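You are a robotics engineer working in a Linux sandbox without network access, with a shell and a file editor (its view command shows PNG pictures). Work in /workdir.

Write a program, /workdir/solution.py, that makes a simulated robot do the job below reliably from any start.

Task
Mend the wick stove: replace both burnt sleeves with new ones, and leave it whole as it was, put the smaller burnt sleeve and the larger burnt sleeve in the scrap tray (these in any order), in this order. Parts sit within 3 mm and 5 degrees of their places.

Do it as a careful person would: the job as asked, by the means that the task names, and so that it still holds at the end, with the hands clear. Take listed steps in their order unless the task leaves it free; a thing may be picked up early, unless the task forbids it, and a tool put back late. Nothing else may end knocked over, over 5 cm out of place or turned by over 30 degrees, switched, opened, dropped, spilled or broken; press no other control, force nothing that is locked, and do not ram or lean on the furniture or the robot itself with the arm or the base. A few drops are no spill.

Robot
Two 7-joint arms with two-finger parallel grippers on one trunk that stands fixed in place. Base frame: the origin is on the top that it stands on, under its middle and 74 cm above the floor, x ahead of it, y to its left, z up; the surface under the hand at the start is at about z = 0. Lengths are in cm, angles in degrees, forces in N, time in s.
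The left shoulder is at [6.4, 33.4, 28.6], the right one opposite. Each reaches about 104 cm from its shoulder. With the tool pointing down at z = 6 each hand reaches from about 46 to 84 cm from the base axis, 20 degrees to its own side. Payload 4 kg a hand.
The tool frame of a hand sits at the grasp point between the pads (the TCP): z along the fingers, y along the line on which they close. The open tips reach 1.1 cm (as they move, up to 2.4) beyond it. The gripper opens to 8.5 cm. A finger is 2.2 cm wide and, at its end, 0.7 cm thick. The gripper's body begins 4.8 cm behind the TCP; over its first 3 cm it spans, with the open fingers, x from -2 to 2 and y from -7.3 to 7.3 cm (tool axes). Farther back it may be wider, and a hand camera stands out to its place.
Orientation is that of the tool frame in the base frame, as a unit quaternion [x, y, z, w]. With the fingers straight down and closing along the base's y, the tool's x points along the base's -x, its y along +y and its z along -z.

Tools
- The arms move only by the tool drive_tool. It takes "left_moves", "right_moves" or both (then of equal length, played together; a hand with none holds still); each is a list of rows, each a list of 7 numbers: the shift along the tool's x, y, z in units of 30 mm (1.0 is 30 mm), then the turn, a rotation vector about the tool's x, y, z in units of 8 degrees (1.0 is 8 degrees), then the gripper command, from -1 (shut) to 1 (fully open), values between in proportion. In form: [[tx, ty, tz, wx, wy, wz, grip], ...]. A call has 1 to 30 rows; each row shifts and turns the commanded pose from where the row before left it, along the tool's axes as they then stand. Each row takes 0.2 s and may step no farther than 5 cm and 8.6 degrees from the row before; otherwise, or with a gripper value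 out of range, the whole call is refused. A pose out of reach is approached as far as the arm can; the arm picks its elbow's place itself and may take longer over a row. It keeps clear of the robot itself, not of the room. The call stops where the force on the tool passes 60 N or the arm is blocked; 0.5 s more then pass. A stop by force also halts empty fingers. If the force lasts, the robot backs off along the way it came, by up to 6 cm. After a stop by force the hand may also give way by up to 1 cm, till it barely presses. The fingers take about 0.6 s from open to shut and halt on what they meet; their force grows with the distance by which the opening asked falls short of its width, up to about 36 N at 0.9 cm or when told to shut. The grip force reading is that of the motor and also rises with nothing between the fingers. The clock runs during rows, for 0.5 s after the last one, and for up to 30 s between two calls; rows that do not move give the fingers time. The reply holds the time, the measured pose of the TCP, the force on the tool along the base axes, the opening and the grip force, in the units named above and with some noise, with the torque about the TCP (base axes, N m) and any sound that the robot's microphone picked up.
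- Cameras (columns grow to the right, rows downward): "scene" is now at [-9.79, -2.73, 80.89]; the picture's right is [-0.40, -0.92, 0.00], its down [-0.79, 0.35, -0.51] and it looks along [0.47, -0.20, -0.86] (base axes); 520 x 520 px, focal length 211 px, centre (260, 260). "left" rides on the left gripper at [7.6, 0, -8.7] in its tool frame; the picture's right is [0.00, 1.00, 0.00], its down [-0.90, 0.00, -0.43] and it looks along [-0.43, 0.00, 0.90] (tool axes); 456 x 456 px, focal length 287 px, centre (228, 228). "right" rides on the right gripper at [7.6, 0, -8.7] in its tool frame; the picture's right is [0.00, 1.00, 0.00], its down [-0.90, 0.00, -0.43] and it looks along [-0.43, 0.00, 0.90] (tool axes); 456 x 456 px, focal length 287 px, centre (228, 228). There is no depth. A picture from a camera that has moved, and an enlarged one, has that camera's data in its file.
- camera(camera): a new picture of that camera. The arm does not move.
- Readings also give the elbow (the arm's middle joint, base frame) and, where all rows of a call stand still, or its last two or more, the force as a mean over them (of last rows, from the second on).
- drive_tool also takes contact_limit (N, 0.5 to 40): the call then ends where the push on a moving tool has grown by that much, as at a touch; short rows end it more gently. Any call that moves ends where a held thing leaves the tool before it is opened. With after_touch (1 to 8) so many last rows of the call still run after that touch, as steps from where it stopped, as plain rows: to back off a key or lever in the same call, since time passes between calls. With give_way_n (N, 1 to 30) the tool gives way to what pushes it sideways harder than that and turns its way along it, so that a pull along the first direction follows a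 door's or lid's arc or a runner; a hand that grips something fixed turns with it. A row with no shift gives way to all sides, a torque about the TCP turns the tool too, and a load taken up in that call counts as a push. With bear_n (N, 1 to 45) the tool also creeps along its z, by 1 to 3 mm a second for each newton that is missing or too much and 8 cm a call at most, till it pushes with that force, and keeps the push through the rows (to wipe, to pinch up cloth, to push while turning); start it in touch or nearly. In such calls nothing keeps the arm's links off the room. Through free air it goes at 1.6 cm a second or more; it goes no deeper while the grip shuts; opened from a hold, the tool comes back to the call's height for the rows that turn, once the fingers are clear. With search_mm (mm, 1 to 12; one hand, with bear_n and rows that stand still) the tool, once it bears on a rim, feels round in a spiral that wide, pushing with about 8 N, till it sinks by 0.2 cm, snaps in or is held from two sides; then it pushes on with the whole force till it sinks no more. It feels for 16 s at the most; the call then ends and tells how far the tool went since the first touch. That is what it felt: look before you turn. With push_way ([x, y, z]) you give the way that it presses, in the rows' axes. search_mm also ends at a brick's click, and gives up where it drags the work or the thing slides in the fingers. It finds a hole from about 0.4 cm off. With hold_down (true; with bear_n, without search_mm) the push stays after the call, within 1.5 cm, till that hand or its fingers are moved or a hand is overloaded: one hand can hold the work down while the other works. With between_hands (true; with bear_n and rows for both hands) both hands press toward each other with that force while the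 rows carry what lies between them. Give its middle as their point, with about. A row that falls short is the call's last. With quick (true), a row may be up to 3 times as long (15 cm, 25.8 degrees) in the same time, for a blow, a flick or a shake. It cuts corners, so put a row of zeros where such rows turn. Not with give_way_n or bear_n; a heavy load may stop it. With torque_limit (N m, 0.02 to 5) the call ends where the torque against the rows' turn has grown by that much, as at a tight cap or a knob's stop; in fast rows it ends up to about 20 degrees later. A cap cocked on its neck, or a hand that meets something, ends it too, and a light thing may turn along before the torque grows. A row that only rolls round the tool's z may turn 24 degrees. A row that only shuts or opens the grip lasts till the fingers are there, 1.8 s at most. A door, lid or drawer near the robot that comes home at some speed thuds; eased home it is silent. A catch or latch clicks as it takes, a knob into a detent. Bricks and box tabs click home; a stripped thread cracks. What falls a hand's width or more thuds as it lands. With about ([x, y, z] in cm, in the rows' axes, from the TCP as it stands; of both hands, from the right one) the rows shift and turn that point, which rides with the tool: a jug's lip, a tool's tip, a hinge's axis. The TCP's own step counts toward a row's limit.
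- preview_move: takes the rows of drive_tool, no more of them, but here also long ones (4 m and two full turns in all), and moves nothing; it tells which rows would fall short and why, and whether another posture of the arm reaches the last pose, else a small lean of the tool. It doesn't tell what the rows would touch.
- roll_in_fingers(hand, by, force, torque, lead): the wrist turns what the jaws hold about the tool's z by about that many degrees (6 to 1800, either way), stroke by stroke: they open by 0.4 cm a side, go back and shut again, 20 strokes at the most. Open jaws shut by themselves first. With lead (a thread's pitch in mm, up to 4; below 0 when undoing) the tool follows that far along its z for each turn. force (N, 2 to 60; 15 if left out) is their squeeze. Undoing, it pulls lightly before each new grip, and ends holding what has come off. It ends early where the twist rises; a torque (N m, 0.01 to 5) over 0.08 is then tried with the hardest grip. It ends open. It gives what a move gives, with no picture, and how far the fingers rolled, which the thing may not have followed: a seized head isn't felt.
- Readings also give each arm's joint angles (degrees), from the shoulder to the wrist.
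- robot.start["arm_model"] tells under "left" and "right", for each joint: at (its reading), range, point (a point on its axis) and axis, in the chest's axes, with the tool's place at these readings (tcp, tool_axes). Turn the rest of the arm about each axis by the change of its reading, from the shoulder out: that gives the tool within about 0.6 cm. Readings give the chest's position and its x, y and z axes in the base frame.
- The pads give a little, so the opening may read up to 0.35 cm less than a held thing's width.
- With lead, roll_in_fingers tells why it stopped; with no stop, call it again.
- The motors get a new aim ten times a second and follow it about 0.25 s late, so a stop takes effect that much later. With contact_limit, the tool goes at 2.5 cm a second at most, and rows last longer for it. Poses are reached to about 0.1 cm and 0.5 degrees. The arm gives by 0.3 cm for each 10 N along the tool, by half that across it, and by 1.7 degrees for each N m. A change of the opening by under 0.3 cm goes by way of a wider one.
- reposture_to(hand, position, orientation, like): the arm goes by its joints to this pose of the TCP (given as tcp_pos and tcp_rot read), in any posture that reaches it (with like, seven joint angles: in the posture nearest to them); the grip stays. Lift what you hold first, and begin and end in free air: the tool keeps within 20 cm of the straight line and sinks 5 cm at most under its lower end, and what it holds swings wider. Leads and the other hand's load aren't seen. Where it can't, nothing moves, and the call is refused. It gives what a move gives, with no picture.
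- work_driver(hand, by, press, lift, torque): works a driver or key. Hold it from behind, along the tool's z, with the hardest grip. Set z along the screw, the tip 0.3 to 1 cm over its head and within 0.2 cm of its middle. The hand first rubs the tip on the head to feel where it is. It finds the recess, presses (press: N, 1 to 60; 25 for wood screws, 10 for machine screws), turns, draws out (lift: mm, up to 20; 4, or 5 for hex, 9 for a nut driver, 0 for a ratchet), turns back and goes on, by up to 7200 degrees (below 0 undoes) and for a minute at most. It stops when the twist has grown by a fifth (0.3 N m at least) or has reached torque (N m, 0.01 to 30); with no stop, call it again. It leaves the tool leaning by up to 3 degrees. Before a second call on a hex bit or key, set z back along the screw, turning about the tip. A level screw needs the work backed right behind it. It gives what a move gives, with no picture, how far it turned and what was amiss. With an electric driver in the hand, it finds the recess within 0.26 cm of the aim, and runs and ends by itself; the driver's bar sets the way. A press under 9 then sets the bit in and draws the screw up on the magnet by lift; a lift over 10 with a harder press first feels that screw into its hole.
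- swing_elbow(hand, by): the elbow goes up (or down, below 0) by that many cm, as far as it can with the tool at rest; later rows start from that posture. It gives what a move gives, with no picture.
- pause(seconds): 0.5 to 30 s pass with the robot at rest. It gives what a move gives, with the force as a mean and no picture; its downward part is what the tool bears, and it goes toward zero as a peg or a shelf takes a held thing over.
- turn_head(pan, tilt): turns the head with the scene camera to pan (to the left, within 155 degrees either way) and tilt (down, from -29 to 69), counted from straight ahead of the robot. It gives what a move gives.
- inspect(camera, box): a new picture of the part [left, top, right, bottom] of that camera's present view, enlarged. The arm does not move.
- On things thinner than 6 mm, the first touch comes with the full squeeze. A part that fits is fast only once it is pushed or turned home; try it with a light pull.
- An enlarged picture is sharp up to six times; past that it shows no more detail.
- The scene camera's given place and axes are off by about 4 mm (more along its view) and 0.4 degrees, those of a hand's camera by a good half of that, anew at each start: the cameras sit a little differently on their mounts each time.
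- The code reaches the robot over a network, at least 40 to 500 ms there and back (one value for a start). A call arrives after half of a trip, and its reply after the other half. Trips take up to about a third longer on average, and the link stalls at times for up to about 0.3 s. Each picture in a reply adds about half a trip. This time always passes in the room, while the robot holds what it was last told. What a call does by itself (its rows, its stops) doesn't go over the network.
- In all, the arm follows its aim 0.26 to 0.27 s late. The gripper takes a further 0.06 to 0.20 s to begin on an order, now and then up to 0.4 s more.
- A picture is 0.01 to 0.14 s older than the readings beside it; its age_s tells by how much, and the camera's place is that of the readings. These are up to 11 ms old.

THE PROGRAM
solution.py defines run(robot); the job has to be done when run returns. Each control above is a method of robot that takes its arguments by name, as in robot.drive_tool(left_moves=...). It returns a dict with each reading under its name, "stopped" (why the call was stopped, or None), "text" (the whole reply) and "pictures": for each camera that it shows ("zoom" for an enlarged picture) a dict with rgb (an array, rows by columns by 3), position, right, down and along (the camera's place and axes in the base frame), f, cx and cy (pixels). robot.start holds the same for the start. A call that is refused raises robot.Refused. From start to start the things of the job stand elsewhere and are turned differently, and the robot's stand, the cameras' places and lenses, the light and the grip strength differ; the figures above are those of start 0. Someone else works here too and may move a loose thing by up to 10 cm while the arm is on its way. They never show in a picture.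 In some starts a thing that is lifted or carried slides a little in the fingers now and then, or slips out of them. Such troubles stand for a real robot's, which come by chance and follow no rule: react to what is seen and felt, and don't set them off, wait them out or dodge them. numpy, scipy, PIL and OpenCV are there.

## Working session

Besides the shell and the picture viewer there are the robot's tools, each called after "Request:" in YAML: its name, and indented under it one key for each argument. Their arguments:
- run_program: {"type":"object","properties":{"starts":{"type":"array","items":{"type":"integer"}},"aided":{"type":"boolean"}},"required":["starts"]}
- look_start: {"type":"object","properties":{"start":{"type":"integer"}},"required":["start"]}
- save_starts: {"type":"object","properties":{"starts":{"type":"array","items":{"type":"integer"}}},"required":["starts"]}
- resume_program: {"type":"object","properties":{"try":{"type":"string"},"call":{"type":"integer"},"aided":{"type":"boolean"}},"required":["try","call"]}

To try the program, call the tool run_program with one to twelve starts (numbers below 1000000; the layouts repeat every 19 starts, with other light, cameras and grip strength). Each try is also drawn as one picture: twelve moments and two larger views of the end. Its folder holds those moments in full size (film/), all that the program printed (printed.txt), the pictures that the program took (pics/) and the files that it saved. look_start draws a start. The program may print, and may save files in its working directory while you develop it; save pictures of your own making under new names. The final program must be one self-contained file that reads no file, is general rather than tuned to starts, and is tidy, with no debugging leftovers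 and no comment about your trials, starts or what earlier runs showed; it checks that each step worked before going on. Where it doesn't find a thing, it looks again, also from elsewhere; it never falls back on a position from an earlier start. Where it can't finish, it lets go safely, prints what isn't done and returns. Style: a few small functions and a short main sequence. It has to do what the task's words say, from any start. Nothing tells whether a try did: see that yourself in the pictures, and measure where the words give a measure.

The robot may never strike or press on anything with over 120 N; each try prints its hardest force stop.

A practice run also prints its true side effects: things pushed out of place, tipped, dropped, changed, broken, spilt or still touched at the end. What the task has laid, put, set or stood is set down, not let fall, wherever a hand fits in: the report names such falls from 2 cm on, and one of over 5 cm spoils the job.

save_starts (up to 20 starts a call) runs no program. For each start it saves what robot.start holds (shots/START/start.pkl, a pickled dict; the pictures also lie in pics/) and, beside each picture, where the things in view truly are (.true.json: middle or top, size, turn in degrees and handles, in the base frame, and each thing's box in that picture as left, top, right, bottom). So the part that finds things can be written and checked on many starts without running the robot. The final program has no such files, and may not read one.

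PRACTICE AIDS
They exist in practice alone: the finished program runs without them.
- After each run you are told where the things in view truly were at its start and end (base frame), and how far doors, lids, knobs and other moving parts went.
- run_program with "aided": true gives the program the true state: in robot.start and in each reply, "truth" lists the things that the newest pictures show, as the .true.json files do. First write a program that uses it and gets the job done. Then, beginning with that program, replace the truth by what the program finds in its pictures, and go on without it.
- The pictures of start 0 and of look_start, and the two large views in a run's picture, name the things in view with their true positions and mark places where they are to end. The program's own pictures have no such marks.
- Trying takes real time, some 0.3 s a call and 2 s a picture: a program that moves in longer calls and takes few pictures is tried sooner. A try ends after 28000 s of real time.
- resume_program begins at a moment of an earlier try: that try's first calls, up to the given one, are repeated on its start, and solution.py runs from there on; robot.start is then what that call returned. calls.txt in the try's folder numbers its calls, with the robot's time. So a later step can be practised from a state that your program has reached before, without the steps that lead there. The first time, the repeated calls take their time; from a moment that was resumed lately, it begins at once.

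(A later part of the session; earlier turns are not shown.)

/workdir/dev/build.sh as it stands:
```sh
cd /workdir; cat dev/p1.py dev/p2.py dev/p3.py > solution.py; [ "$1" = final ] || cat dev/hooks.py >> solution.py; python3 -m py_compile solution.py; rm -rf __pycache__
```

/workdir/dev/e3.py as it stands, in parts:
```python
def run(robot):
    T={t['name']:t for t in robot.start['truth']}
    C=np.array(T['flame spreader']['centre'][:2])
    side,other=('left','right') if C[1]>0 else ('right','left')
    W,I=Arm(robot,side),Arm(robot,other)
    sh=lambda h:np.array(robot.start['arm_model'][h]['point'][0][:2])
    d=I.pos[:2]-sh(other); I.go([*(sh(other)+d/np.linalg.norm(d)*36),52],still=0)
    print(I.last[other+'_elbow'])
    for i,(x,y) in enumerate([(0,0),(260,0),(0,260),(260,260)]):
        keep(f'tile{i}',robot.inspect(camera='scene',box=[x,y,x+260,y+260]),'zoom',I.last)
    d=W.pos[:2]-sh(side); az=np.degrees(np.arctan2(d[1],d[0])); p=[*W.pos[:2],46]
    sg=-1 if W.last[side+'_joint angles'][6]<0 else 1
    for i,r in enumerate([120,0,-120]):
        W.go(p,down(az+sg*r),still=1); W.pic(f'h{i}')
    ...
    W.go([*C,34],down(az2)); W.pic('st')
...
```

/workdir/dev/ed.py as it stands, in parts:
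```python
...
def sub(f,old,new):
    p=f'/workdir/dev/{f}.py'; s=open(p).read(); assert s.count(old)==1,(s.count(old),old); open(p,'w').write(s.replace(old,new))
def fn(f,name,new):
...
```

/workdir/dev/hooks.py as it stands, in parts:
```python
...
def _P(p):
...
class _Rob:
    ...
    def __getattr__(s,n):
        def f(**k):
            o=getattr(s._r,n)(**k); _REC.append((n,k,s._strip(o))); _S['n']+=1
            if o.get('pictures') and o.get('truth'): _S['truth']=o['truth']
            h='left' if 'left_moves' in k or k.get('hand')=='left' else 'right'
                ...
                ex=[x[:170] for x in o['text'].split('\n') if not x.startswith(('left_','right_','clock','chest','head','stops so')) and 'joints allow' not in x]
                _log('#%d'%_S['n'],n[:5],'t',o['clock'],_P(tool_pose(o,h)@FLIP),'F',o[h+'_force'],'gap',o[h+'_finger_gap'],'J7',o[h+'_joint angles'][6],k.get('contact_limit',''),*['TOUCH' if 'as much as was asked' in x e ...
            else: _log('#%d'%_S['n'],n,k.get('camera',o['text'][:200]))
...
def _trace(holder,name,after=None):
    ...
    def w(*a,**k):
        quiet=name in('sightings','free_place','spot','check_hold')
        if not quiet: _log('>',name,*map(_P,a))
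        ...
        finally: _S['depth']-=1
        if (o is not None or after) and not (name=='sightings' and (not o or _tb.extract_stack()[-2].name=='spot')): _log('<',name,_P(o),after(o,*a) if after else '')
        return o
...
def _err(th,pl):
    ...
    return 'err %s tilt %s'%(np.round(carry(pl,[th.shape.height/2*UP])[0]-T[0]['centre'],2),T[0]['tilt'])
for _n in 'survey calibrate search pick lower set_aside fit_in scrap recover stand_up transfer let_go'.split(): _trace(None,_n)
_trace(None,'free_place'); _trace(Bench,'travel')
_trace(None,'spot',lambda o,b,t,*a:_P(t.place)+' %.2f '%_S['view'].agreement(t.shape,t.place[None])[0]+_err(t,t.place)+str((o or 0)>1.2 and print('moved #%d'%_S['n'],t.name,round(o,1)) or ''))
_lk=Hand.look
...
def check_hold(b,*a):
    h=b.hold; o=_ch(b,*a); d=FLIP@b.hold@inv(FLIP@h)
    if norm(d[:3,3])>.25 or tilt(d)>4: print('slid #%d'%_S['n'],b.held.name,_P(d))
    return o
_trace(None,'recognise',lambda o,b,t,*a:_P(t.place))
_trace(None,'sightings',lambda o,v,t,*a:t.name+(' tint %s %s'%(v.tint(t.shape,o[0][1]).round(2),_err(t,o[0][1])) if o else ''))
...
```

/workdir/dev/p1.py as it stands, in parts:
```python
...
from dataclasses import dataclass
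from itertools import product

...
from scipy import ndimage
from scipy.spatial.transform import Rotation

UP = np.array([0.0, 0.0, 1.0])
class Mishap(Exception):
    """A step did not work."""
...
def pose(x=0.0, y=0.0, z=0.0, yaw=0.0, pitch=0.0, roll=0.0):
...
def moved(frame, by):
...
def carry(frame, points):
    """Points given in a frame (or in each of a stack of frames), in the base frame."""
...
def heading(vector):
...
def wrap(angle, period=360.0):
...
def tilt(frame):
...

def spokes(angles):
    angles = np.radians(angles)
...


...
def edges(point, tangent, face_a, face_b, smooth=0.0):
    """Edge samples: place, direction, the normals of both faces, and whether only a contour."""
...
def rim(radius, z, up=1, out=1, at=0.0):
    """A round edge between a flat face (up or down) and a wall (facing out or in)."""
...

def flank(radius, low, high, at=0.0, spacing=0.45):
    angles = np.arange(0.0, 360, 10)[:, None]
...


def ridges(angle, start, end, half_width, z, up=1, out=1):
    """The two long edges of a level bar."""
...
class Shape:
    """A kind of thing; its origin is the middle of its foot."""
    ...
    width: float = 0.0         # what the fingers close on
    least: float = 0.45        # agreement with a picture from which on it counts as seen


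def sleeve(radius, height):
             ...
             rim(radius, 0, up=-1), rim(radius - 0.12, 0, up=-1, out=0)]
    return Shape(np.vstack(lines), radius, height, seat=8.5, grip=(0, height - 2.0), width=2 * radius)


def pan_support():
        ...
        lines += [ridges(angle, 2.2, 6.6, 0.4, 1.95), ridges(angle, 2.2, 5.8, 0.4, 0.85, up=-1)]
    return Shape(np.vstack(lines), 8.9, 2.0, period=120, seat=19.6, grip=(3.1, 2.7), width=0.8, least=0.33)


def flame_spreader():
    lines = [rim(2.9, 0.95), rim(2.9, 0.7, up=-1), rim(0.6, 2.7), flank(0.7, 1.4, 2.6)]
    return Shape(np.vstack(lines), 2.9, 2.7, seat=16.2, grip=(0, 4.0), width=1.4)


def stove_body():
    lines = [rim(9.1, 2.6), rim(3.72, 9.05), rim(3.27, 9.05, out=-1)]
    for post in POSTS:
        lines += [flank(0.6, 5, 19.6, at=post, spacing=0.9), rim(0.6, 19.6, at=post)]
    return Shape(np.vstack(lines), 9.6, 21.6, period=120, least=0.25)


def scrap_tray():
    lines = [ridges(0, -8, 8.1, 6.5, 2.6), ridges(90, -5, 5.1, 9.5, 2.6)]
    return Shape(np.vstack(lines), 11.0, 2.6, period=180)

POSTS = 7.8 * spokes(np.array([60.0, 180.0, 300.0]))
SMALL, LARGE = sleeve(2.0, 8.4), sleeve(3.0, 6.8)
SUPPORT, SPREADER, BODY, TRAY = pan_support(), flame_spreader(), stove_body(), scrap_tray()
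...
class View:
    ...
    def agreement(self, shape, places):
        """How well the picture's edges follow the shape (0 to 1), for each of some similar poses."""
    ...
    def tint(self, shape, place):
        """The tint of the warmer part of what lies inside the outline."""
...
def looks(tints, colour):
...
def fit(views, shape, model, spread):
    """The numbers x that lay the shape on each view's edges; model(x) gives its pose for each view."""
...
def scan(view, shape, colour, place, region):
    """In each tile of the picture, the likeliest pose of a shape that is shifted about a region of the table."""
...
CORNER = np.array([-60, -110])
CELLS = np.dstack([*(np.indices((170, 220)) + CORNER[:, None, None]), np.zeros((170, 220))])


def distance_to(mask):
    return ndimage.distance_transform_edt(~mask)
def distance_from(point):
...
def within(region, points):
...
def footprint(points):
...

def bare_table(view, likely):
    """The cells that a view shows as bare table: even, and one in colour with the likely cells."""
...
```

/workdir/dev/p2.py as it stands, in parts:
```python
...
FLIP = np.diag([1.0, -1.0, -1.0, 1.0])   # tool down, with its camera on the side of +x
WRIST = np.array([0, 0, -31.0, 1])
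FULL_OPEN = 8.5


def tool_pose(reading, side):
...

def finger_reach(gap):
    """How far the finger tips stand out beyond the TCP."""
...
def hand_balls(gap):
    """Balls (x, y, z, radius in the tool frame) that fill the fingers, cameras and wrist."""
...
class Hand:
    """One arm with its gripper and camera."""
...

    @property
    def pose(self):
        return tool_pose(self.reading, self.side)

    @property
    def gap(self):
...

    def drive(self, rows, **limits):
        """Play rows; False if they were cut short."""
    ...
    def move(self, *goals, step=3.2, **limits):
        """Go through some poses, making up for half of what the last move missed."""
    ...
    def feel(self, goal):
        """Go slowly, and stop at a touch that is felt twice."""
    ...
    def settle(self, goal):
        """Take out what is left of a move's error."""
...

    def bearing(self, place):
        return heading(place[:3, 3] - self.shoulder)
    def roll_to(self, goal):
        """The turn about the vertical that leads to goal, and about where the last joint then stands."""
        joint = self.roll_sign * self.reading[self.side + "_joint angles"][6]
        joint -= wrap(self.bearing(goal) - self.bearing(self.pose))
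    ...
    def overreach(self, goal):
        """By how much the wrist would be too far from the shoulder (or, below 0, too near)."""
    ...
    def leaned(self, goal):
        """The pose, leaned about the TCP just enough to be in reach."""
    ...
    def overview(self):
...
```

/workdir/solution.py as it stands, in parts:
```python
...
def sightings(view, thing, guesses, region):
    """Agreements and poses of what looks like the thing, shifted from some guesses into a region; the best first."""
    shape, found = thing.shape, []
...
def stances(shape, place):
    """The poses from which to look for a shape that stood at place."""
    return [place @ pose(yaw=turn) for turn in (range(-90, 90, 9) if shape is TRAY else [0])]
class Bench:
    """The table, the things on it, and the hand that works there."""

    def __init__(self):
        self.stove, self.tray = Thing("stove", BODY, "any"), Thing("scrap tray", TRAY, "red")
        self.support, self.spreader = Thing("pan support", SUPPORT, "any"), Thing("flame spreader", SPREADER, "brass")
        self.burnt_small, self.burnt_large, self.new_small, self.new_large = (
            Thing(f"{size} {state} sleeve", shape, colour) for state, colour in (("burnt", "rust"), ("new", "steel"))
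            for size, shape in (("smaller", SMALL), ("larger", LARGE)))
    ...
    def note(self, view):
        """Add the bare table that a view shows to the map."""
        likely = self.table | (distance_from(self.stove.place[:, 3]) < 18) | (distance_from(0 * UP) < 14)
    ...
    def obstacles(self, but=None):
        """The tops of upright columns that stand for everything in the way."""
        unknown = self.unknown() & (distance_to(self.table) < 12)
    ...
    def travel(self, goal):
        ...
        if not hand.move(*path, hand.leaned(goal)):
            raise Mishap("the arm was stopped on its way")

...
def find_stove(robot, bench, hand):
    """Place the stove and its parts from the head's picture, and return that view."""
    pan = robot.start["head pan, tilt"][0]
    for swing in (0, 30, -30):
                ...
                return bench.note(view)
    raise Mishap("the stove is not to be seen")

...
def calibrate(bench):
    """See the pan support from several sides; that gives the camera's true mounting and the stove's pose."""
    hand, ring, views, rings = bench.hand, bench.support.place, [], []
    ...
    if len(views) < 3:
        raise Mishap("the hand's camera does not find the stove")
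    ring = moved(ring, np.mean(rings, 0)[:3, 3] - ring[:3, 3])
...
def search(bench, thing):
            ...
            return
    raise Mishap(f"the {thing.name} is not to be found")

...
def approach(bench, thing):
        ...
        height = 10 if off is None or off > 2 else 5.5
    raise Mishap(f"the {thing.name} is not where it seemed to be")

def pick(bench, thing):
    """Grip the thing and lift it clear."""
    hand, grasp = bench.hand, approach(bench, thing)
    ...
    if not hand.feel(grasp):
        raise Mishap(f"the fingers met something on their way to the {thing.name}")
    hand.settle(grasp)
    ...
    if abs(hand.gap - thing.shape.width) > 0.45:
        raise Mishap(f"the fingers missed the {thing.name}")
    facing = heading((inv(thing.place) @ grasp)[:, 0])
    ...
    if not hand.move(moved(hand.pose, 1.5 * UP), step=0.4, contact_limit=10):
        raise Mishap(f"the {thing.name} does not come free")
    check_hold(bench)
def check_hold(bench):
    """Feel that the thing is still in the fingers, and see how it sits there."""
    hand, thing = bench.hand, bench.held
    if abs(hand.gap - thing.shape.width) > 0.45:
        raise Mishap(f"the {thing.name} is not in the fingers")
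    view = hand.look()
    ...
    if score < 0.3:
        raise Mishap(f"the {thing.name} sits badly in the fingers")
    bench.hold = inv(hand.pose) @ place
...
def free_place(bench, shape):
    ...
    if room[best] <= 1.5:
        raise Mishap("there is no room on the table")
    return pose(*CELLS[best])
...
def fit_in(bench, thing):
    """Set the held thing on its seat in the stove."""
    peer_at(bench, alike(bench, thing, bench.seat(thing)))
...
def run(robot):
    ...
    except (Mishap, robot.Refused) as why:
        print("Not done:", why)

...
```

View /tmp/a.png

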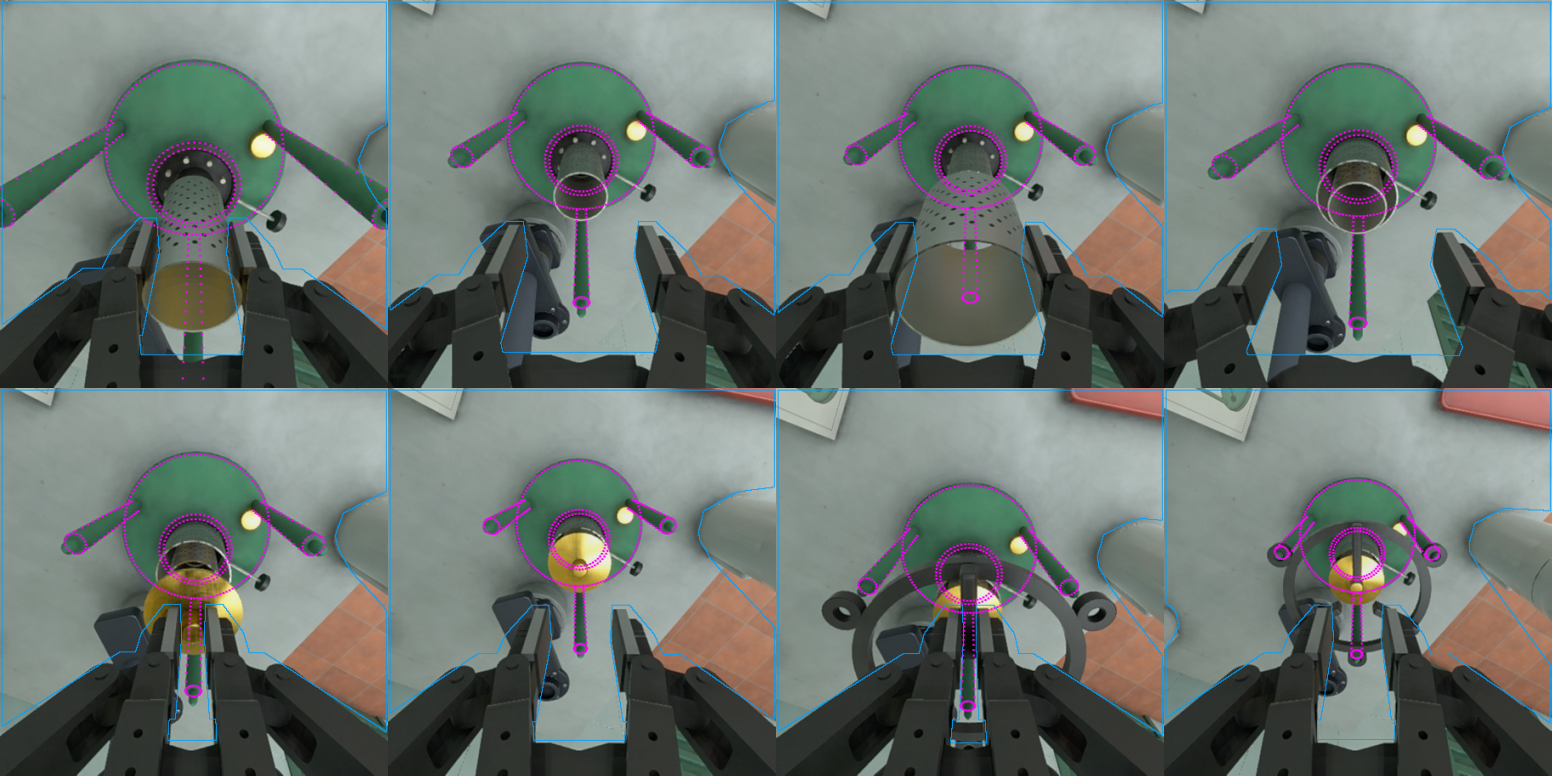

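```bash
cd /workdir; mkdir -p dev/old; cp dev/p?.py dev/old/; cat > /tmp/e.py <<'E'
import sys; sys.path.insert(0,'/workdir/dev')
from ed import *
sub('p1','from itertools import product','from itertools import dropwhile, product')
sub('p1','from scipy.spatial.transform','from scipy.spatial.distance import cdist\nfrom scipy.spatial.transform')
sub('p1','''def spokes(angles):''','''def apart(first, second):
    return norm((first - second)[:3, 3])


def spokes(angles):''')
sub('p1','''def flank(radius''','''def bulk(radius, z, at=0.0):
    """A ring that takes up room but shows no edge."""
    return rim(radius, z, 0, 0, at)


def flank(radius''')
sub('p1','''    least: float = 0.45 ''','''    falls: tuple = ()          # tilts near which it may lie after a fall
    least: float = 0.45 ''')
sub('p1','''    return Shape(np.vstack(lines), radius, height, seat=8.5, grip=(0, height - 2.0), width=2 * radius)''',
'''    return Shape(np.vstack(lines), radius, height, seat=8.5, grip=(0, height - 2.0), width=2 * radius,
                 falls=(20, 45, 70, 90))''')
sub('p1','''grip=(3.1, 2.7), width=0.8, least=0.33)''','''grip=(3.1, 2.7), width=0.8,
                 falls=(14, 28, 42, 180), least=0.36)''')
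sub('p1','''rim(2.9, 0.7, up=-1), rim(0.6, 2.7), flank(0.7, 1.4, 2.6)]''','''rim(2.9, 0.7, up=-1), rim(1.7, 0, -1, 0), rim(0.6, 2.7), flank(0.7, 1.4, 2.6)]''')
sub('p1','''grip=(0, 4.0), width=1.4)''','''grip=(0, 4.0), width=1.4, falls=(25, 50, 145))''')
sub('p1','''rim(3.27, 9.05, out=-1)]''','''rim(3.27, 9.05, out=-1), bulk(6.5, 8.5), bulk(9.5, 8.5)]''')
sub('p1','''rim(0.6, 19.6, at=post)]''','''rim(0.6, 19.6, at=post), bulk(0.3, 20.8, post)]''')
sub('p1','period=120, least=0.25)','period=120, grip=(0, 22), least=0.33)')
sub('p1','11.0, 2.6, period=180)','11.0, 2.6, period=180, grip=(0, 11))')
fn('p1','refine','''
def refine(views, shape, place, loose=False):
    """The agreement in the two best of some views, and the pose fitted to them: along the table, or every way."""
    middle = pose(*carry(place, [shape.height / 2 * UP])[0])
    spread = [1, 1, 0.5, 5, 4, 4] if loose else [1, 1, 0, 5 * bool(shape.period)]

    def model(x):
        return [middle @ pose(*x) @ inv(middle) @ place] * len(views)

    fitted = model(fit(views, shape, model, spread))[0]
    return np.mean(sorted(view.agreement(shape, fitted[None])[0] for view in views)[-2:]), fitted
''')
sub('p1','''def distance_to(mask):''','''STEPS = [step for step in product(range(-2, 3), repeat=2) if np.gcd(*step) < 2]


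def distance_to(mask):''')
sub('p1','''np.zeros((170, 220))])


STEPS''','''np.zeros((170, 220))])
STEPS''')
sub('p1','''def bare_table(view''','''def way_costs(point, toll):
    """For each cell, the least sum of tolls on a way to a point."""
    cost = np.where(distance_from(point) < 0.8, 0, 1e6)
    for _ in range(90):
        cost = np.min([np.roll(cost, step, (0, 1)) + norm(step) * toll for step in STEPS], 0)
    return cost


def route(start, end, toll):
    """Points along the cheapest way between two points."""
    cost, cells = way_costs(end, toll), [np.rint(start[:2] - CORNER).astype(int)]
    while 0 < cost[tuple(cells[-1])] < 1e6:
        cells.append(min(cells[-1] + STEPS, key=lambda cell: (cost[tuple(cell)] - cost[tuple(cells[-1])])
                         / max(norm(cell - cells[-1]), 1)))
    points = np.array([start[:2], *(cells + CORNER)[1:-1], end[:2]])
    for _ in range(4):
        points[1:-1] = (points[:-2] + 2 * points[1:-1] + points[2:]) / 4
    return points


def bare_table(view''')
sub('p2','''FULL_OPEN = 8.5
''','''FULL_OPEN = 8.5
TRUNK = np.vstack([bulk(5.2, 11), ridges(0, 4, 7.7, 2.3, 11), ridges(0, 7, 7.7, 0.8, 11)])[:, 0]
''')
sub('p2','''def finger_reach(gap):''','''def upright(tool):
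    return pose(*tool[:3, 3], heading(tool[:, 1]) + 90) @ FLIP


def finger_reach(gap):''')
sub('p2','''    def drive(self''','''    @property
    def joints(self):
        return self.reading[self.side + "_joint angles"]

    def drive(self''')
sub('p2','''self.roll_sign * self.reading[self.side + "_joint angles"][6]''','''self.roll_sign * self.joints[6]''')
sub('p2','''    def bearing(self''','''    def untwist(self):
        """Raise the elbow if it has sagged to one side, and unwind the shoulder."""
        if abs(self.joints[4]) > 10 and tilt(self.pose @ FLIP) < 3:
            self.reading = self.robot.swing_elbow(hand=self.side, by=20)
            self.aim = self.pose
        if abs(self.joints[2]) > 100 and self.opening:
            self.move(self.leaned(moved(self.pose, max(36 - self.pose[2, 3], 0) * UP)))
            elbow, wrist, roll = self.joints[3], abs(self.joints[5]), self.joints[6]
            like = [float(self.roll_sign * self.bearing(self.pose)), 180 - elbow - wrist, 0, elbow, 0, wrist, roll]
            self.reading = self.robot.reposture_to(hand=self.side, position=self.reading[self.side + "_tcp_pos"],
                                                   orientation=self.reading[self.side + "_tcp_rot"], like=like)
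            self.aim = self.pose

    def stow(self):
        """Raise the hand out of the other arm's way."""
        plane = pose(*self.shoulder, self.bearing(self.pose))
        turn = heading(self.pose[:, 0]) - self.bearing(self.pose)
        self.move(*(plane @ pose(29, 0, 53, pitch=-pitch) @ pose(*WRIST[:3], turn) @ FLIP for pitch in (0, 55, 110)),
                  contact_limit=15)

    def bearing(self''')
E
python3 /tmp/e.py; cat > dev/p3.py <<'E'


# ---------------------------------------------------------------- what stands where

TALL = 28.0        # height allowed for whatever is neither bare table nor a known thing
TRAY_FLOOR = 0.4


@dataclass(eq=False)
class Thing:
    name: str
    shape: Shape
    colour: str
    place: np.ndarray = None   # where it was last seen or put
    set_down: bool = False     # whether the hand has put it there

    @property
    def points(self):
        return carry(self.place, self.shape.edges[::2, 0])

    @property
    def middle(self):
        return carry(self.place, [self.shape.height / 2 * UP])[0]

    @property
    def level(self):
        return tilt(self.place) < 0.01

    @property
    def parked(self):
        """Whether it stands upright on the table or in the tray."""
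        return self.level and self.place[2, 3] < 1


class Bench:
    """The table, the things on it, and the hand that works there."""

    def __init__(self):
        self.stove, self.tray = Thing("stove", BODY, "any"), Thing("scrap tray", TRAY, "red")
        self.support, self.spreader = Thing("pan support", SUPPORT, "any"), Thing("flame spreader", SPREADER, "brass")
        self.new_large, self.burnt_large, self.new_small, self.burnt_small = (
            Thing(f"{size} {state} sleeve", shape, colour) for size, shape in (("larger", LARGE), ("smaller", SMALL))
            for state, colour in (("new", "steel"), ("burnt", "rust")))
        self.parts = [self.support, self.spreader, self.new_large, self.burnt_large, self.new_small, self.burnt_small]
        self.table = np.zeros(CELLS.shape[:2], bool)   # cells known to be table top
        self.clutter = self.table.copy()               # of these, where something may have fallen
        self.hand, self.held, self.hold = None, None, None

    def standing(self, *but):
        return [thing for thing in (self.stove, self.tray, *self.parts)
                if thing.place is not None and thing not in (*but, self.held)]

    def seat(self, thing):
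        return moved(self.stove.place, thing.shape.seat * UP)

    def in_stove(self, thing, play=1.5):
        return thing in self.parts and thing.level and apart(thing.place, self.seat(thing)) < play

    def in_tray(self, thing):
        inside = abs((inv(self.tray.place) @ thing.place)[:2, 3]) + thing.shape.radius < (9.5, 6.5)
        return thing.parked and inside.all()

    def relocate(self, thing, place):
        """Note a thing's new place; what stands in it goes along."""
        holds = {self.stove: self.in_stove, self.tray: self.in_tray}.get(thing)
        if holds and thing.place is not None:
            for part in list(filter(holds, self.standing())):
                part.place = place @ inv(thing.place) @ part.place
        thing.place = place

    def note(self, view):
        """Add the bare table that a view shows to the map."""
        bare = bare_table(view, self.table | (distance_from(self.stove.middle) < 18) | (distance_from(0 * UP) < 14))
        self.table |= bare
        self.clutter &= ~bare
        return view

    def look(self):
        return self.note(self.hand.look())

    def taken(self, *but):
        return np.any([footprint(TRUNK)] + [footprint(thing.points) for thing in self.standing(*but)], 0)

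    def unexplained(self, cells):
        return ndimage.binary_opening(cells & (distance_to(self.taken()) > 2), np.ones((4, 4)))

    def room(self):
        """How far the bare table reaches round each cell."""
        return distance_to(~self.table | self.taken() | self.unexplained(self.clutter))

    def headroom(self):
        """How far each cell is from anything tall."""
        return distance_to(self.unexplained(~self.table) | footprint(carry(self.stove.place, POSTS)))

    def toll(self, radius):
        """What it costs to carry a thing over each cell: least over bare table, well away from all else."""
        posts = np.min([distance_from(post) for post in carry(self.stove.place, POSTS)], 0)
        return (1 + (radius + 4 - self.room()).clip(0, 8) + 2 * (8 - posts).clip(0)
                + (11 - distance_to(self.unexplained(~self.table))).clip(0)
                + (27 - distance_from(self.hand.shoulder)).clip(0))

    def obstacles(self, *but):
        """The tops of upright columns that stand for everything in the way."""
        unknown = self.unexplained(~self.table) & (distance_to(self.table) < 12)
        return np.vstack([TRUNK, CELLS[unknown][::2] + TALL * UP,
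                          CELLS[self.unexplained(self.clutter)] + SMALL.height * UP,
                          *(thing.points for thing in self.standing(*but))])


# ---------------------------------------------------------------- moving about

def easiest(bench, tools, thing):
    """Of some tool poses for gripping a thing, the one that is in reach, has room, and is nearest to upright."""
    hand, columns, balls = bench.hand, bench.obstacles(thing), hand_balls(opening_for(thing))

    def room(tool):
        middles = carry(tool, balls[:, :3])
        gaps = np.hypot(cdist(middles[:, :2], columns[:, :2]), (middles[:, 2:] - columns[:, 2]).clip(0))
        return (np.minimum(gaps.min(1), middles[:, 2]) - balls[:, 3]).clip(max=2.5)

    def effort(tool):
        gaps, lean, (turn, joint) = room(tool), tilt(tool @ FLIP), hand.roll_to(tool)
        sideways = abs(tool[:3, 2] @ spokes(hand.bearing(tool) + 90))
        return (5 * abs(hand.overreach(tool)) + 0.01 * max(abs(joint) - 115, 0) ** 2 + 0.002 * abs(joint)
                + 0.003 * abs(turn) + 0.02 * apart(tool, hand.pose) + (0.15 + 0.2 * sideways) * lean
                - gaps.min() - 2 * gaps.mean() - 15 * min(gaps.min(), 0))

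    best = min(tools, key=effort)
    if room(best).min() < -2:
        raise Mishap(f"there is no room for the hand with the {thing.name}")
    return best


def opening_for(thing):
    return min(thing.shape.width + 2.0, FULL_OPEN)


def clear_height(bench, tool, columns):
    """The lowest height of the TCP at which the hand and its load pass over everything."""
    balls = hand_balls(max(bench.hand.gap, bench.hand.opening))
    if bench.held:
        balls = np.vstack([balls, np.pad(carry(bench.hold, bench.held.shape.edges[::5, 0]), ((0, 0), (0, 1)))])
    middles, radii = carry(tool, balls[:, :3]), balls[:, 3]
    near = cdist(middles[:, :2], columns[:, :2]) < radii[:, None] + 1.6
    return tool[2, 3] + ((near * columns[:, 2]).max(1) + 2.5 + radii - middles[:, 2]).max()


def level_path(bench, start, goal):
    """Tool poses along the best way between two poses, as seen from above."""
    turn = bench.hand.roll_to(goal)[0]
    rest = Rotation.from_matrix((inv(pose(yaw=turn) @ start) @ goal)[:3, :3])
    pivot, radius = (bench.hold[:, 3], bench.held.shape.radius) if bench.held else (pose()[:, 3], -4)
    points = route(start @ pivot, goal @ pivot, bench.toll(radius))
    gone = np.r_[0, np.cumsum(norm(np.diff(points, axis=0), axis=1) + 1e-6)]
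    for share in np.linspace(0, 1, int(max(gone[-1] / 2.5, abs(turn) / 7.5, rest.magnitude() / 0.1)) + 2):
        tool = pose(yaw=turn * share) @ start
        tool[:3, :3] = tool[:3, :3] @ (rest ** share).as_matrix()
        tool[:2, 3] += [np.interp(share * gone[-1], gone, axis) for axis in points.T] - (tool @ pivot)[:2]
        yield tool


def glide(bench, goal):
    hand, columns = bench.hand, bench.obstacles()
    path = list(level_path(bench, hand.pose, goal))
    needs = [hand.pose[2, 3], *(clear_height(bench, tool, columns) for tool in path), goal[2, 3]]
    heights = np.minimum(np.maximum.accumulate(needs), np.maximum.accumulate(needs[::-1])[::-1])
    heights = ndimage.maximum_filter1d(heights, 3)[1:-1]
    path = [moved(tool, (height - tool[2, 3]) * UP) for tool, height in zip(path, heights)]
    if not hand.move(*map(hand.leaned, path + [goal]), step=2.6):
        raise Mishap("the arm was stopped on its way")


def travel(bench, goal):
    """Take the hand to a pose, over whatever stands on the way; a steep lean is taken up or given up on the spot."""
    steep, mild = sorted((bench.hand.pose, goal), key=lambda tool: -tilt(tool @ FLIP))
    bench.hand.untwist()
    if tilt(steep @ FLIP) - tilt(mild @ FLIP) > 30:
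        glide(bench, moved(upright(steep), 5 * UP))
        bench.hand.untwist()
    glide(bench, goal)


# ---------------------------------------------------------------- finding things

def sightings(view, thing, guesses, region):
    """Agreements and poses of what looks like the thing, shifted from some guesses into a region; the best first."""
    shape, found = thing.shape, []
    hits = [hit for guess in guesses for hit in scan(view, shape, thing.colour, guess, region)]
    while hits and len(found) < 5:
        place = max(hits, key=lambda hit: hit[0])[1]
        hits = [hit for hit in hits if apart(hit[1], place) > 1.5]
        options = [place @ pose(yaw=wrap(turn, shape.period)) for turn in np.arange(0, shape.period, 2.0)]
        place = max(options, key=lambda option: view.agreement(shape, option[None]), default=place)
        found.append(refine([view], shape, place, loose=tilt(place) > 0.01))
    return sorted((hit for hit in found if hit[0] > shape.least and looks(view.tint(shape, hit[1]), thing.colour)),
                  key=lambda hit: -hit[0])


def stances(shape, place):
    """The poses from which to look for a shape that stood at place."""
    return [place @ pose(yaw=turn) for turn in {TRAY: range(-90, 90, 9), BODY: range(-60, 60, 6)}.get(shape, [0])]


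def tumbles(shape, floor):
    """The poses from which to look for a shape that has fallen to some height."""
    leans = [pose(yaw=turn, pitch=fall) for fall in shape.falls
             for turn in np.arange(0, 360, 15 / max(np.sin(np.radians(fall)), 0.04))]
    return [moved(lean, (floor - carry(lean, shape.edges[:, 0])[:, 2].min()) * UP) for lean in leans]


def nearby(bench, thing, view):
    """Sightings of a thing near its noted place, away from the other things."""
    region = distance_from(thing.middle) < (2 if bench.in_stove(thing) else 13)
    if thing in bench.parts and thing.parked:
        region &= ~bench.taken(thing, bench.tray)
    return sightings(view, thing, stances(thing.shape, thing.place), region)


def spot(bench, thing, view):
    """Place a thing anew if a view shows it nearby; how far off it was (without end if it does not show)."""
    before = thing.place
    score, place = refine([view], thing.shape, before, loose=not thing.level)
    found = nearby(bench, thing, view) + [(score + 0.1, place)] * int(score > thing.shape.least)
    if not found:
        return np.inf
    bench.relocate(thing, max(found, key=lambda hit: hit[0])[1])
    return apart(thing.place, before)


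def watch(bench):
    """See from the head whether anything on the table has been moved."""
    view = bench.note(bench.hand.overview())
    for thing in bench.standing(bench.stove):
        for score, place in nearby(bench, thing, view)[:1] if thing.parked else []:
            if score > 0.62 and apart(place, thing.place) > 3:
                bench.relocate(thing, place)


def levelled(bench, thing, place):
    """The pose set upright on the table or on the thing's seat, if it is close to that."""
    if thing.shape in (SMALL, LARGE) and tilt(place) > 90:
        place = place @ pose(z=thing.shape.height) @ FLIP
    for floor in (0, thing.shape.seat):
        if tilt(place) < 8 and abs(place[2, 3] - floor) < 0.9:
            in_tray = thing in bench.parts and bench.tray.place is not None and within(
                footprint(bench.tray.points), place[None, None, :3, 3]).all()
            return pose(*place[:2, 3], floor + TRAY_FLOOR * in_tray, heading(place[:, 0]))
    return place


def recognise(bench, thing, views, guesses, region):
    """The agreement and pose of what several views together show most like the thing."""
    shape, best = thing.shape, (0, None)
    twins = [other.middle for other in bench.standing(thing) if other.shape is shape]
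    for view in views:
        for _, place in sightings(view, thing, guesses, region)[:3]:
            ray = carry(place, [shape.height / 2 * UP])[0] - view.frame[:3, 3]
            options = np.array([moved(place, rise * ray / ray[2]) for rise in np.linspace(-6, 6, 31)])
            scores = np.array([other.agreement(shape, options) for other in views])
            index = (scores ** 2).sum(0).argmax()
            clearest = [views[number] for number in np.argsort(-scores[:, index])[:3]]
            score, place = refine(clearest, shape, options[index], loose=True)
            seen = Thing(thing.name, shape, thing.colour, levelled(bench, thing, place))
            if seen.points[:, 2].min() > -1 and all(norm(seen.middle - twin) > 2 for twin in twins):
                best = max(best, (score, seen.place), key=lambda hit: hit[0])
    return best


def identify(bench, thing, views):
    """Place a thing from several views, be it standing, fallen on the table or fallen on the stove."""
    shape, best = thing.shape, (0, None)
    table = footprint(CELLS[bench.table]) & (distance_to(bench.table) < shape.radius + 3)
    stove = distance_from(bench.stove.middle) < 12
    for guesses, region in ((stances(shape, pose()), table), ([bench.seat(thing)], stove),
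                            (tumbles(shape, 0), table & (distance_to(bench.clutter | ~bench.table) < 4)),
                            (tumbles(shape, 5) + tumbles(shape, shape.seat - 2) + [pose(z=5)], stove)):
        best = max(best, recognise(bench, thing, views, guesses, region), key=lambda hit: hit[0])
        if best[0] > shape.least + 0.2:
            break
    if best[0] > shape.least + 0.08:
        bench.relocate(thing, best[1])
    return best[0] > shape.least + 0.08


def look_round(bench, middle, height):
    """Views of the table from above a point, to three sides."""
    hand, views = bench.hand, []
    side = np.sign(hand.roll_to(hand.pose)[1]) or 1
    plane = pose(*hand.shoulder[:2], height, heading(middle - hand.shoulder))
    out = np.clip(norm((middle - hand.shoulder)[:2]), 26, 92 - height)
    for turn in (115, 0, -115):
        travel(bench, plane @ pose(out, yaw=side * turn) @ FLIP)
        views.append(bench.look())
    return views


def search(bench, thing):
    """Look for a thing from above its last place, then from above other parts of the table."""
    places = [(other.middle, 32 if other is thing else 42) for other in (thing, bench.stove) if other.place is not None]
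    places += [(bench.hand.shoulder + 48 * spokes(bench.hand.bearing(bench.stove.place) + turn), 44)
               for turn in range(-120, 121, 40)]
    for middle, height in places:
        around = distance_from(middle)
        if bench.table[around < 12].mean() > 0.8 or height < 44:
            bench.clutter |= bench.table & (around < height)
            if identify(bench, thing, look_round(bench, middle, height)):
                return
    raise Mishap(f"the {thing.name} is not to be found")


def locate(bench, thing):
    """Look at a thing from above until it is where it was thought to be."""
    for _ in range(4):
        travel(bench, moved(upright(grasp_for(bench, thing)), 10 * UP))
        off = spot(bench, thing, bench.look())
        if off < 2:
            return
        if off == np.inf:
            search(bench, thing)
    raise Mishap(f"the {thing.name} is not where it seemed to be")


# ---------------------------------------------------------------- the first look

def put_together(bench, ring):
    bench.stove.place = moved(ring, -SUPPORT.seat * UP)
    for thing in (bench.support, bench.spreader, bench.burnt_small, bench.burnt_large):
        thing.place = bench.seat(thing)


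def find_stove(robot, bench, hand):
    """Place the stove and its parts from the head's picture, and return that view."""
    pan = robot.start["head pan, tilt"][0]
    for swing in (0, 30, -30):
        if swing:
            robot.turn_head(pan=pan + swing, tilt=55)
        view = hand.overview()
        for _, ring in sightings(view, bench.support, [pose(z=SUPPORT.seat)], distance_from(25 * spokes(0)) < 65):
            if looks(view.tint(SPREADER, moved(ring, (SPREADER.seat - SUPPORT.seat) * UP)), "brass"):
                put_together(bench, ring)
                return bench.note(view)
    raise Mishap("the stove is not to be seen")


def calibrate(bench):
    """See the pan support from several sides; that gives the camera's true mounting and the stove's pose."""
    hand, ring, views, rings = bench.hand, bench.support.place, [], []
    side = np.sign(hand.roll_to(hand.pose)[1]) or 1
    for turn, aside, height in ((110, 7, 20), (110, -2, 9), (0, -4, 11), (-110, 3, 9)):
        travel(bench, pose(*ring[:3, 3], hand.bearing(ring) + side * turn) @ pose(-1, aside, height) @ FLIP)
        view = bench.look()
        for _, ring in sightings(view, bench.support, [ring], distance_from(ring[:, 3]) < 12)[:1]:
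            views.append(view)
            rings.append(ring)
    if len(views) < 3:
        raise Mishap("the hand's camera does not find the stove")
    ring = moved(ring, np.mean(rings, 0)[:3, 3] - ring[:3, 3])

    def model(x):
        return [view.frame @ inv(pose(*x[:6])) @ inv(view.frame) @ ring @ pose(*x[6:]) for view in views]

    for _ in range(2):
        x = fit(views, SUPPORT, model, [0.3, 0.3, 0.3, 0.3, 0.3, 0.3, 1, 1, 0, 3])
        hand.mount, ring = hand.mount @ pose(*x[:6]), ring @ pose(*x[6:])
        for view in views:
            view.frame = view.frame @ pose(*x[:6])
    put_together(bench, ring)
    return views


def survey(robot, bench):
    """Find the stove, choose a hand, check its camera, and find the tray and the new sleeves."""
    hands = [Hand(robot, side) for side in ("left", "right")]
    view = find_stove(robot, bench, hands[0])
    gaze = view.level(view.centre[None], 0)[0]
    bench.hand, idle = sorted(hands, key=lambda hand: norm(gaze + bench.stove.middle - 2 * hand.shoulder))
    middle = (gaze + bench.hand.pose[:3, 3]) / 2
    idle.stow()
    bench.hand.reading = idle.reading
    views = calibrate(bench)[:1] + look_round(bench, middle, 44)
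    bench.note(bench.hand.overview())
    for thing in (bench.tray, bench.new_large, bench.new_small):
        if not identify(bench, thing, views):
            search(bench, thing)
    bench.table |= distance_to(bench.taken()) <= 2


# ---------------------------------------------------------------- picking up

def turned(place, step=15):
    return [place @ pose(yaw=turn) for turn in np.arange(0, 360, step)]


def grasp_for(bench, thing):
    """The best tool pose for gripping a thing; in the stove, the hand keeps between the posts."""
    shape, leans = thing.shape, [0]
    places = turned(thing.place, shape.period or 15)
    if bench.in_stove(thing) and not shape.period:
        places = turned(pose(*thing.place[:3, 3], heading(bench.stove.place[:, 0])), 120)
    elif shape is TRAY:
        places = turned(thing.place, 90)
    elif shape in (SMALL, LARGE) and not thing.level:
        places = turned(thing.place, 10) + turned(thing.place @ pose(z=shape.height) @ FLIP, 10)
        leans = [20, 0, -20, -35, -50, -62, -72, -80]
    elif thing in bench.parts:
        leans = [0, 6, -6, 12, -12, 20, -20]
    grips = [pose(shape.grip[0], 0, shape.grip[1], pitch=lean) @ pose(z=(lean < -30) * (3 - shape.radius)) @ FLIP
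             for lean in leans]
    tools = [place @ grip for place in places for grip in grips]
    return easiest(bench, sorted(tools, key=lambda tool: tool[2, 2])[:200], thing)


def approach(bench, thing):
    """Bring the open fingers up to the thing, following it if it is moved; the pose to grip it in."""
    for _ in range(3):
        bench.hand.opening = FULL_OPEN
        locate(bench, thing)
        grip = inv(thing.place) @ grasp_for(bench, thing)
        bench.hand.opening, aim = opening_for(thing), thing.place @ grip
        travel(bench, aim @ pose(z=-5.5))
        if spot(bench, thing, bench.look()) < 0.8:
            return thing.place @ grip if thing.level else grasp_for(bench, thing)
    raise Mishap(f"the {thing.name} does not keep still")


def pick(bench, thing):
    """Grip the thing and lift it clear."""
    hand, grasp = bench.hand, approach(bench, thing)
    hand.settle(grasp @ pose(z=-5.5))
    if hand.feel(grasp):
        hand.settle(grasp)
    elif apart(hand.pose, grasp) > 0.6:
        raise Mishap(f"the fingers met something on their way to the {thing.name}")
    hand.grip(0)
    if not in_fingers(hand, thing):
        raise Mishap(f"the fingers missed the {thing.name}")
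    hold = inv(hand.pose) @ thing.place
    if tilt(FLIP @ hold) > 90:
        hold = hold @ pose(z=thing.shape.height) @ FLIP
    bench.held, bench.hold, thing.set_down = thing, hold @ pose(yaw=heading(hold[1]) + 90), False
    watch(bench)
    if not hand.move(moved(hand.pose, 1.5 * UP), step=0.4, contact_limit=10):
        raise Mishap(f"the {thing.name} does not come free")
    overhang = TRUNK[:, 0].max() + 3 + thing.shape.radius - norm(thing.middle[:2])
    if thing.parked and overhang > 0:
        hand.feel(moved(hand.pose, overhang * spokes(heading(thing.middle))))
    check_hold(bench, hand.look())


def in_fingers(hand, thing):
    return abs(hand.gap - thing.shape.width) < 0.45


def check_hold(bench, view):
    """Feel that the thing is still in the fingers, and see how it sits there."""
    hand, thing = bench.hand, bench.held
    if not in_fingers(hand, thing):
        raise Mishap(f"the {thing.name} is not in the fingers")
    slides = np.array([hand.pose @ pose(x, 0, z, pitch=pitch) @ bench.hold for x, z, pitch in product(
        np.linspace(-0.8, 0.8, 11), np.linspace(-0.6, 2.2, 15), np.linspace(-12, 12, 13))])
    likely = [hand.pose @ bench.hold, *slides[np.argsort(-view.agreement(thing.shape, slides))[:3]]]
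    score, place = max((refine([view], thing.shape, option, loose=True) for option in likely), key=lambda hit: hit[0])
    if score < 0.3:
        raise Mishap(f"the {thing.name} sits badly in the fingers")
    bench.hold = inv(hand.pose) @ place


# ---------------------------------------------------------------- setting down

def resting_tool(bench, place):
    """The tool pose in which the held thing rests at a place, leaning a little if the arm needs that."""
    tool = bench.hand.leaned(place @ inv(bench.hold))
    return moved(tool, (place[2, 3] - carry(tool @ bench.hold, bench.held.shape.edges[:, 0])[:, 2].min()) * UP)


def hover(bench, places, base):
    """Bring the held thing exactly above the handiest of some places; that place, as last seen."""
    thing = bench.held
    place = easiest(bench, [place @ inv(bench.hold) for place in places], thing) @ bench.hold
    columns = bench.obstacles()
    below = columns[norm(columns[:, :2] - place[:2, 3], axis=1) < thing.shape.radius, 2]
    lift = ((below - place[2, 3]).max(initial=0) + 3) * UP
    travel(bench, moved(resting_tool(bench, place), lift))
    for _ in range(3):
        view = bench.look()
        check_hold(bench, view)
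        if base:
            score, seen = refine([view], base.shape, base.place)
            if score < 0.25:
                raise Mishap(f"the {base.name} is not where it was")
            place = seen @ inv(base.place) @ place
            bench.relocate(base, seen)
        aim = moved(resting_tool(bench, place), lift)
        close = apart(bench.hand.pose, aim) < 0.5
        bench.hand.settle(aim)
        if close:
            break
    return place


def lower(bench, place):
    """Lower the held thing till it rests, which must be at the height of its place."""
    hand, tool = bench.hand, resting_tool(bench, place)
    if hand.feel(moved(tool, 1.6 * UP)):
        hand.settle(moved(tool, 1.6 * UP))
        for force in (3.5, 7):
            hand.move(moved(tool, -0.8 * UP), step=0.2, contact_limit=force)
            if hand.pose[2, 3] - tool[2, 3] < 0.3 and in_fingers(hand, bench.held):
                return
    raise Mishap(f"the {bench.held.name} does not go down")


def release(bench, place):
    hand, thing = bench.hand, bench.held
    thing.place, thing.set_down, bench.held = place, True, None
    hand.grip(opening_for(thing))
    hand.move(hand.leaned(moved(hand.pose, 6 * UP)), hand.leaned(moved(upright(hand.pose), 10 * UP)), step=1.5)


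def put(bench, places, base=None):
    """Set the held thing down at one of some places on a base, let go, and see where it then stands."""
    thing, place = bench.held, hover(bench, places, base)
    lower(bench, place)
    release(bench, place)
    view = bench.look()
    if base:
        spot(bench, base, view)
    if spot(bench, thing, view) > 2:
        locate(bench, thing)


def free_places(bench, thing):
    """Places on the bare table with room for a thing and for the hand, the handiest first."""
    hand, room, toll = bench.hand, bench.room() - thing.shape.radius, bench.toll(thing.shape.radius)
    known = [other.middle for other in bench.standing()] + list(hand.shoulders.values())
    onward = bench.tray if thing.colour == "rust" else bench.stove
    ways = way_costs(hand.pose[:, 3], toll) + way_costs(onward.middle, toll)
    worth = (0.3 * room.clip(max=8) + room.clip(max=4) + 3 * room.clip(max=2.5) + 0.5 * bench.headroom().clip(max=13)
             - (distance_to(footprint(np.array(known))) - 22).clip(0) + CELLS[..., 0].clip(max=12)
             - (abs(distance_from(hand.shoulder) - 46) - 18).clip(0) - 0.012 * ways)
    worth[room < 1.5] = -np.inf
    places = []
    while len(places) < 25 and worth.max() > -1e3:
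        places.append(pose(*CELLS[np.unravel_index(worth.argmax(), worth.shape)]))
        worth[distance_from(places[-1][:, 3]) < 5] = -np.inf
    if not places:
        raise Mishap("there is no room on the table")
    return places


def askew(bench):
    """Whether the thing is held too crookedly to be put anywhere but on the open table."""
    return tilt(FLIP @ bench.hold) > 25


def set_aside(bench, thing):
    """Stand the held thing on the table."""
    places = free_places(bench, thing)
    put(bench, [option for place in (places if askew(bench) else places[:1]) for option in turned(place)])


def fit_in(bench, thing):
    """Set the held thing on its seat in the stove."""
    put(bench, turned(bench.seat(thing), 120), bench.stove)


def scrap(bench, thing):
    """Stand the held sleeve in a free half of the scrap tray."""
    along, across = 7 - thing.shape.radius, 4 - thing.shape.radius
    places = [bench.tray.place @ pose(x, y, TRAY_FLOOR) for x in (-along, along) for y in (-across, 0, across)]
    others = np.vstack([other.points[:, :2] for other in bench.standing(bench.tray)])
    rooms = cdist([place[:2, 3] for place in places], others).min(1).clip(max=thing.shape.radius + 2.5)
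    put(bench, [option for place, room in zip(places, rooms) if room == rooms.max() for option in turned(place)],
        bench.tray)


# ---------------------------------------------------------------- the job

def left_to_do(bench):
    """The steps that are still needed, as pairs of a thing and what to do with it."""
    stack = (bench.new_small, bench.new_large, bench.spreader, bench.support)
    missing = list(dropwhile(lambda part: part.set_down and bench.in_stove(part, play=0.25), stack))
    burnt = [part for part in (bench.burnt_small, bench.burnt_large) if not (part.set_down and bench.in_tray(part))]
    in_the_way = [part for part in bench.standing() if part in missing + burnt and not part.parked]
    return ([(part, set_aside) for part in in_the_way if in_the_way != missing[:1]]
            + [(part, fit_in) for part in missing] + [(part, scrap) for part in burnt])


def take_step(bench, thing, action):
    if not bench.held:
        pick(bench, thing)
    (action if bench.held is thing and not askew(bench) else set_aside)(bench, bench.held)


def draw_back(bench):
    """Draw the hand back after a mishap; the thing that has slipped from it, if any."""
    hand, thing = bench.hand, bench.held
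    if thing:
        hand.grip(0)
        if in_fingers(hand, thing):
            hand.move(moved(hand.pose, 2 * UP), step=0.5, contact_limit=10)
            return None
        thing.place, bench.held = pose(*(hand.pose @ bench.hold)[:2, 3]), None
    hand.grip(max(hand.opening, min(hand.gap + 2, FULL_OPEN) * (not hand.opening)))
    hand.move(hand.leaned(moved(hand.pose, 8 * UP)), step=1.5)
    return thing


def inspect_work(bench):
    """Look over the stove, from its top down to the first part that hides the rest, and over the tray."""
    locate(bench, bench.stove)
    for part in filter(bench.in_stove, bench.standing()):
        locate(bench, part)
        if part is not bench.support and bench.in_stove(part):
            break
    for thing in (bench.tray, *filter(bench.in_tray, bench.standing())):
        locate(bench, thing)


def take_stock(bench, slipped):
    """Find out how things stand after a mishap."""
    if slipped:
        search(bench, slipped)
    if bench.held:
        set_aside(bench, bench.held)
    bench.hand.opening = FULL_OPEN
    inspect_work(bench)


def work(bench):
    """Take the steps one by one till a last look shows that none is left."""
    mishaps, in_a_row, slipped = 0, 0, None
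    for _ in range(40):
        try:
            if slipped or in_a_row > 1 or not left_to_do(bench):
                take_stock(bench, slipped)
                slipped = None
                if not left_to_do(bench):
                    return
            take_step(bench, *left_to_do(bench)[0])
            in_a_row = 0
        except (Mishap, bench.hand.robot.Refused):
            mishaps, in_a_row, slipped = mishaps + 1, in_a_row + 1, draw_back(bench) or slipped
            if mishaps > 12 or in_a_row > 2:
                raise


def let_go(bench):
    """Set down whatever is still held, and take the hand clear of everything."""
    hand = bench.hand
    try:
        if bench.held:
            set_aside(bench, bench.held)
    except (Mishap, hand.robot.Refused):
        if bench.held:
            hand.feel(moved(hand.pose, -hand.pose[2, 3] * UP))
            release(bench, hand.pose @ bench.hold)
    hand.move(hand.leaned(moved(hand.pose, max(34 - hand.pose[2, 3], 0) * UP)))


def run(robot):
    bench = Bench()
    try:
        survey(robot, bench)
        work(bench)
    except (Mishap, robot.Refused) as why:
        print("Cannot go on:", why)
    if bench.hand:
        let_go(bench)
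    for thing, action in left_to_do(bench):
        print("Not done:", action.__name__.replace("_", " "), "the", thing.name)
E
cat > /tmp/e.py <<'E'
import sys; sys.path.insert(0,'/workdir/dev')
from ed import *
sub('hooks',"lower set_aside fit_in scrap recover stand_up transfer let_go","lower set_aside fit_in scrap draw_back take_stock take_step let_go travel")
sub('hooks',"_trace(None,'free_place'); _trace(Bench,'travel')\n","")
sub('hooks',"_trace(None,'recognise',lambda o,b,t,*a:_P(t.place))","_trace(None,'recognise',lambda o,b,t,*a:t.name+' '+(_err(t,o[1]) if o[0] else ''))")
sub('hooks',"_tb.extract_stack()[-2].name=='spot'","_tb.extract_stack()[-2].name in('nearby','recognise')")
sub('hooks',"quiet=name in('sightings','free_place','spot','check_hold')","quiet=name in('sightings','recognise','take_step','spot','check_hold')")
sub('hooks',"norm(d[:3,3])>.25 or tilt(d)>4","norm((b.hold-h)[:3,3])>.35 or tilt(d)>5")
sub('hooks',"'J7',o[h+'_joint angles'][6]","'J',*np.round(o[h+'_joint angles']).astype(int)")
sub('hooks',"'F',o[h+'_force']","'F',*np.round(o[h+'_force']).astype(int)")
sub('hooks',"if o.get('pictures') and o.get('truth'): _S['truth']=o['truth']","if o.get('pictures') and o.get('truth'): _S['truth']=o['truth']+(_S['truth'] or [])[:60]")
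E
python3 /tmp/e.py; sh dev/build.sh
```

```text
(no output)
```

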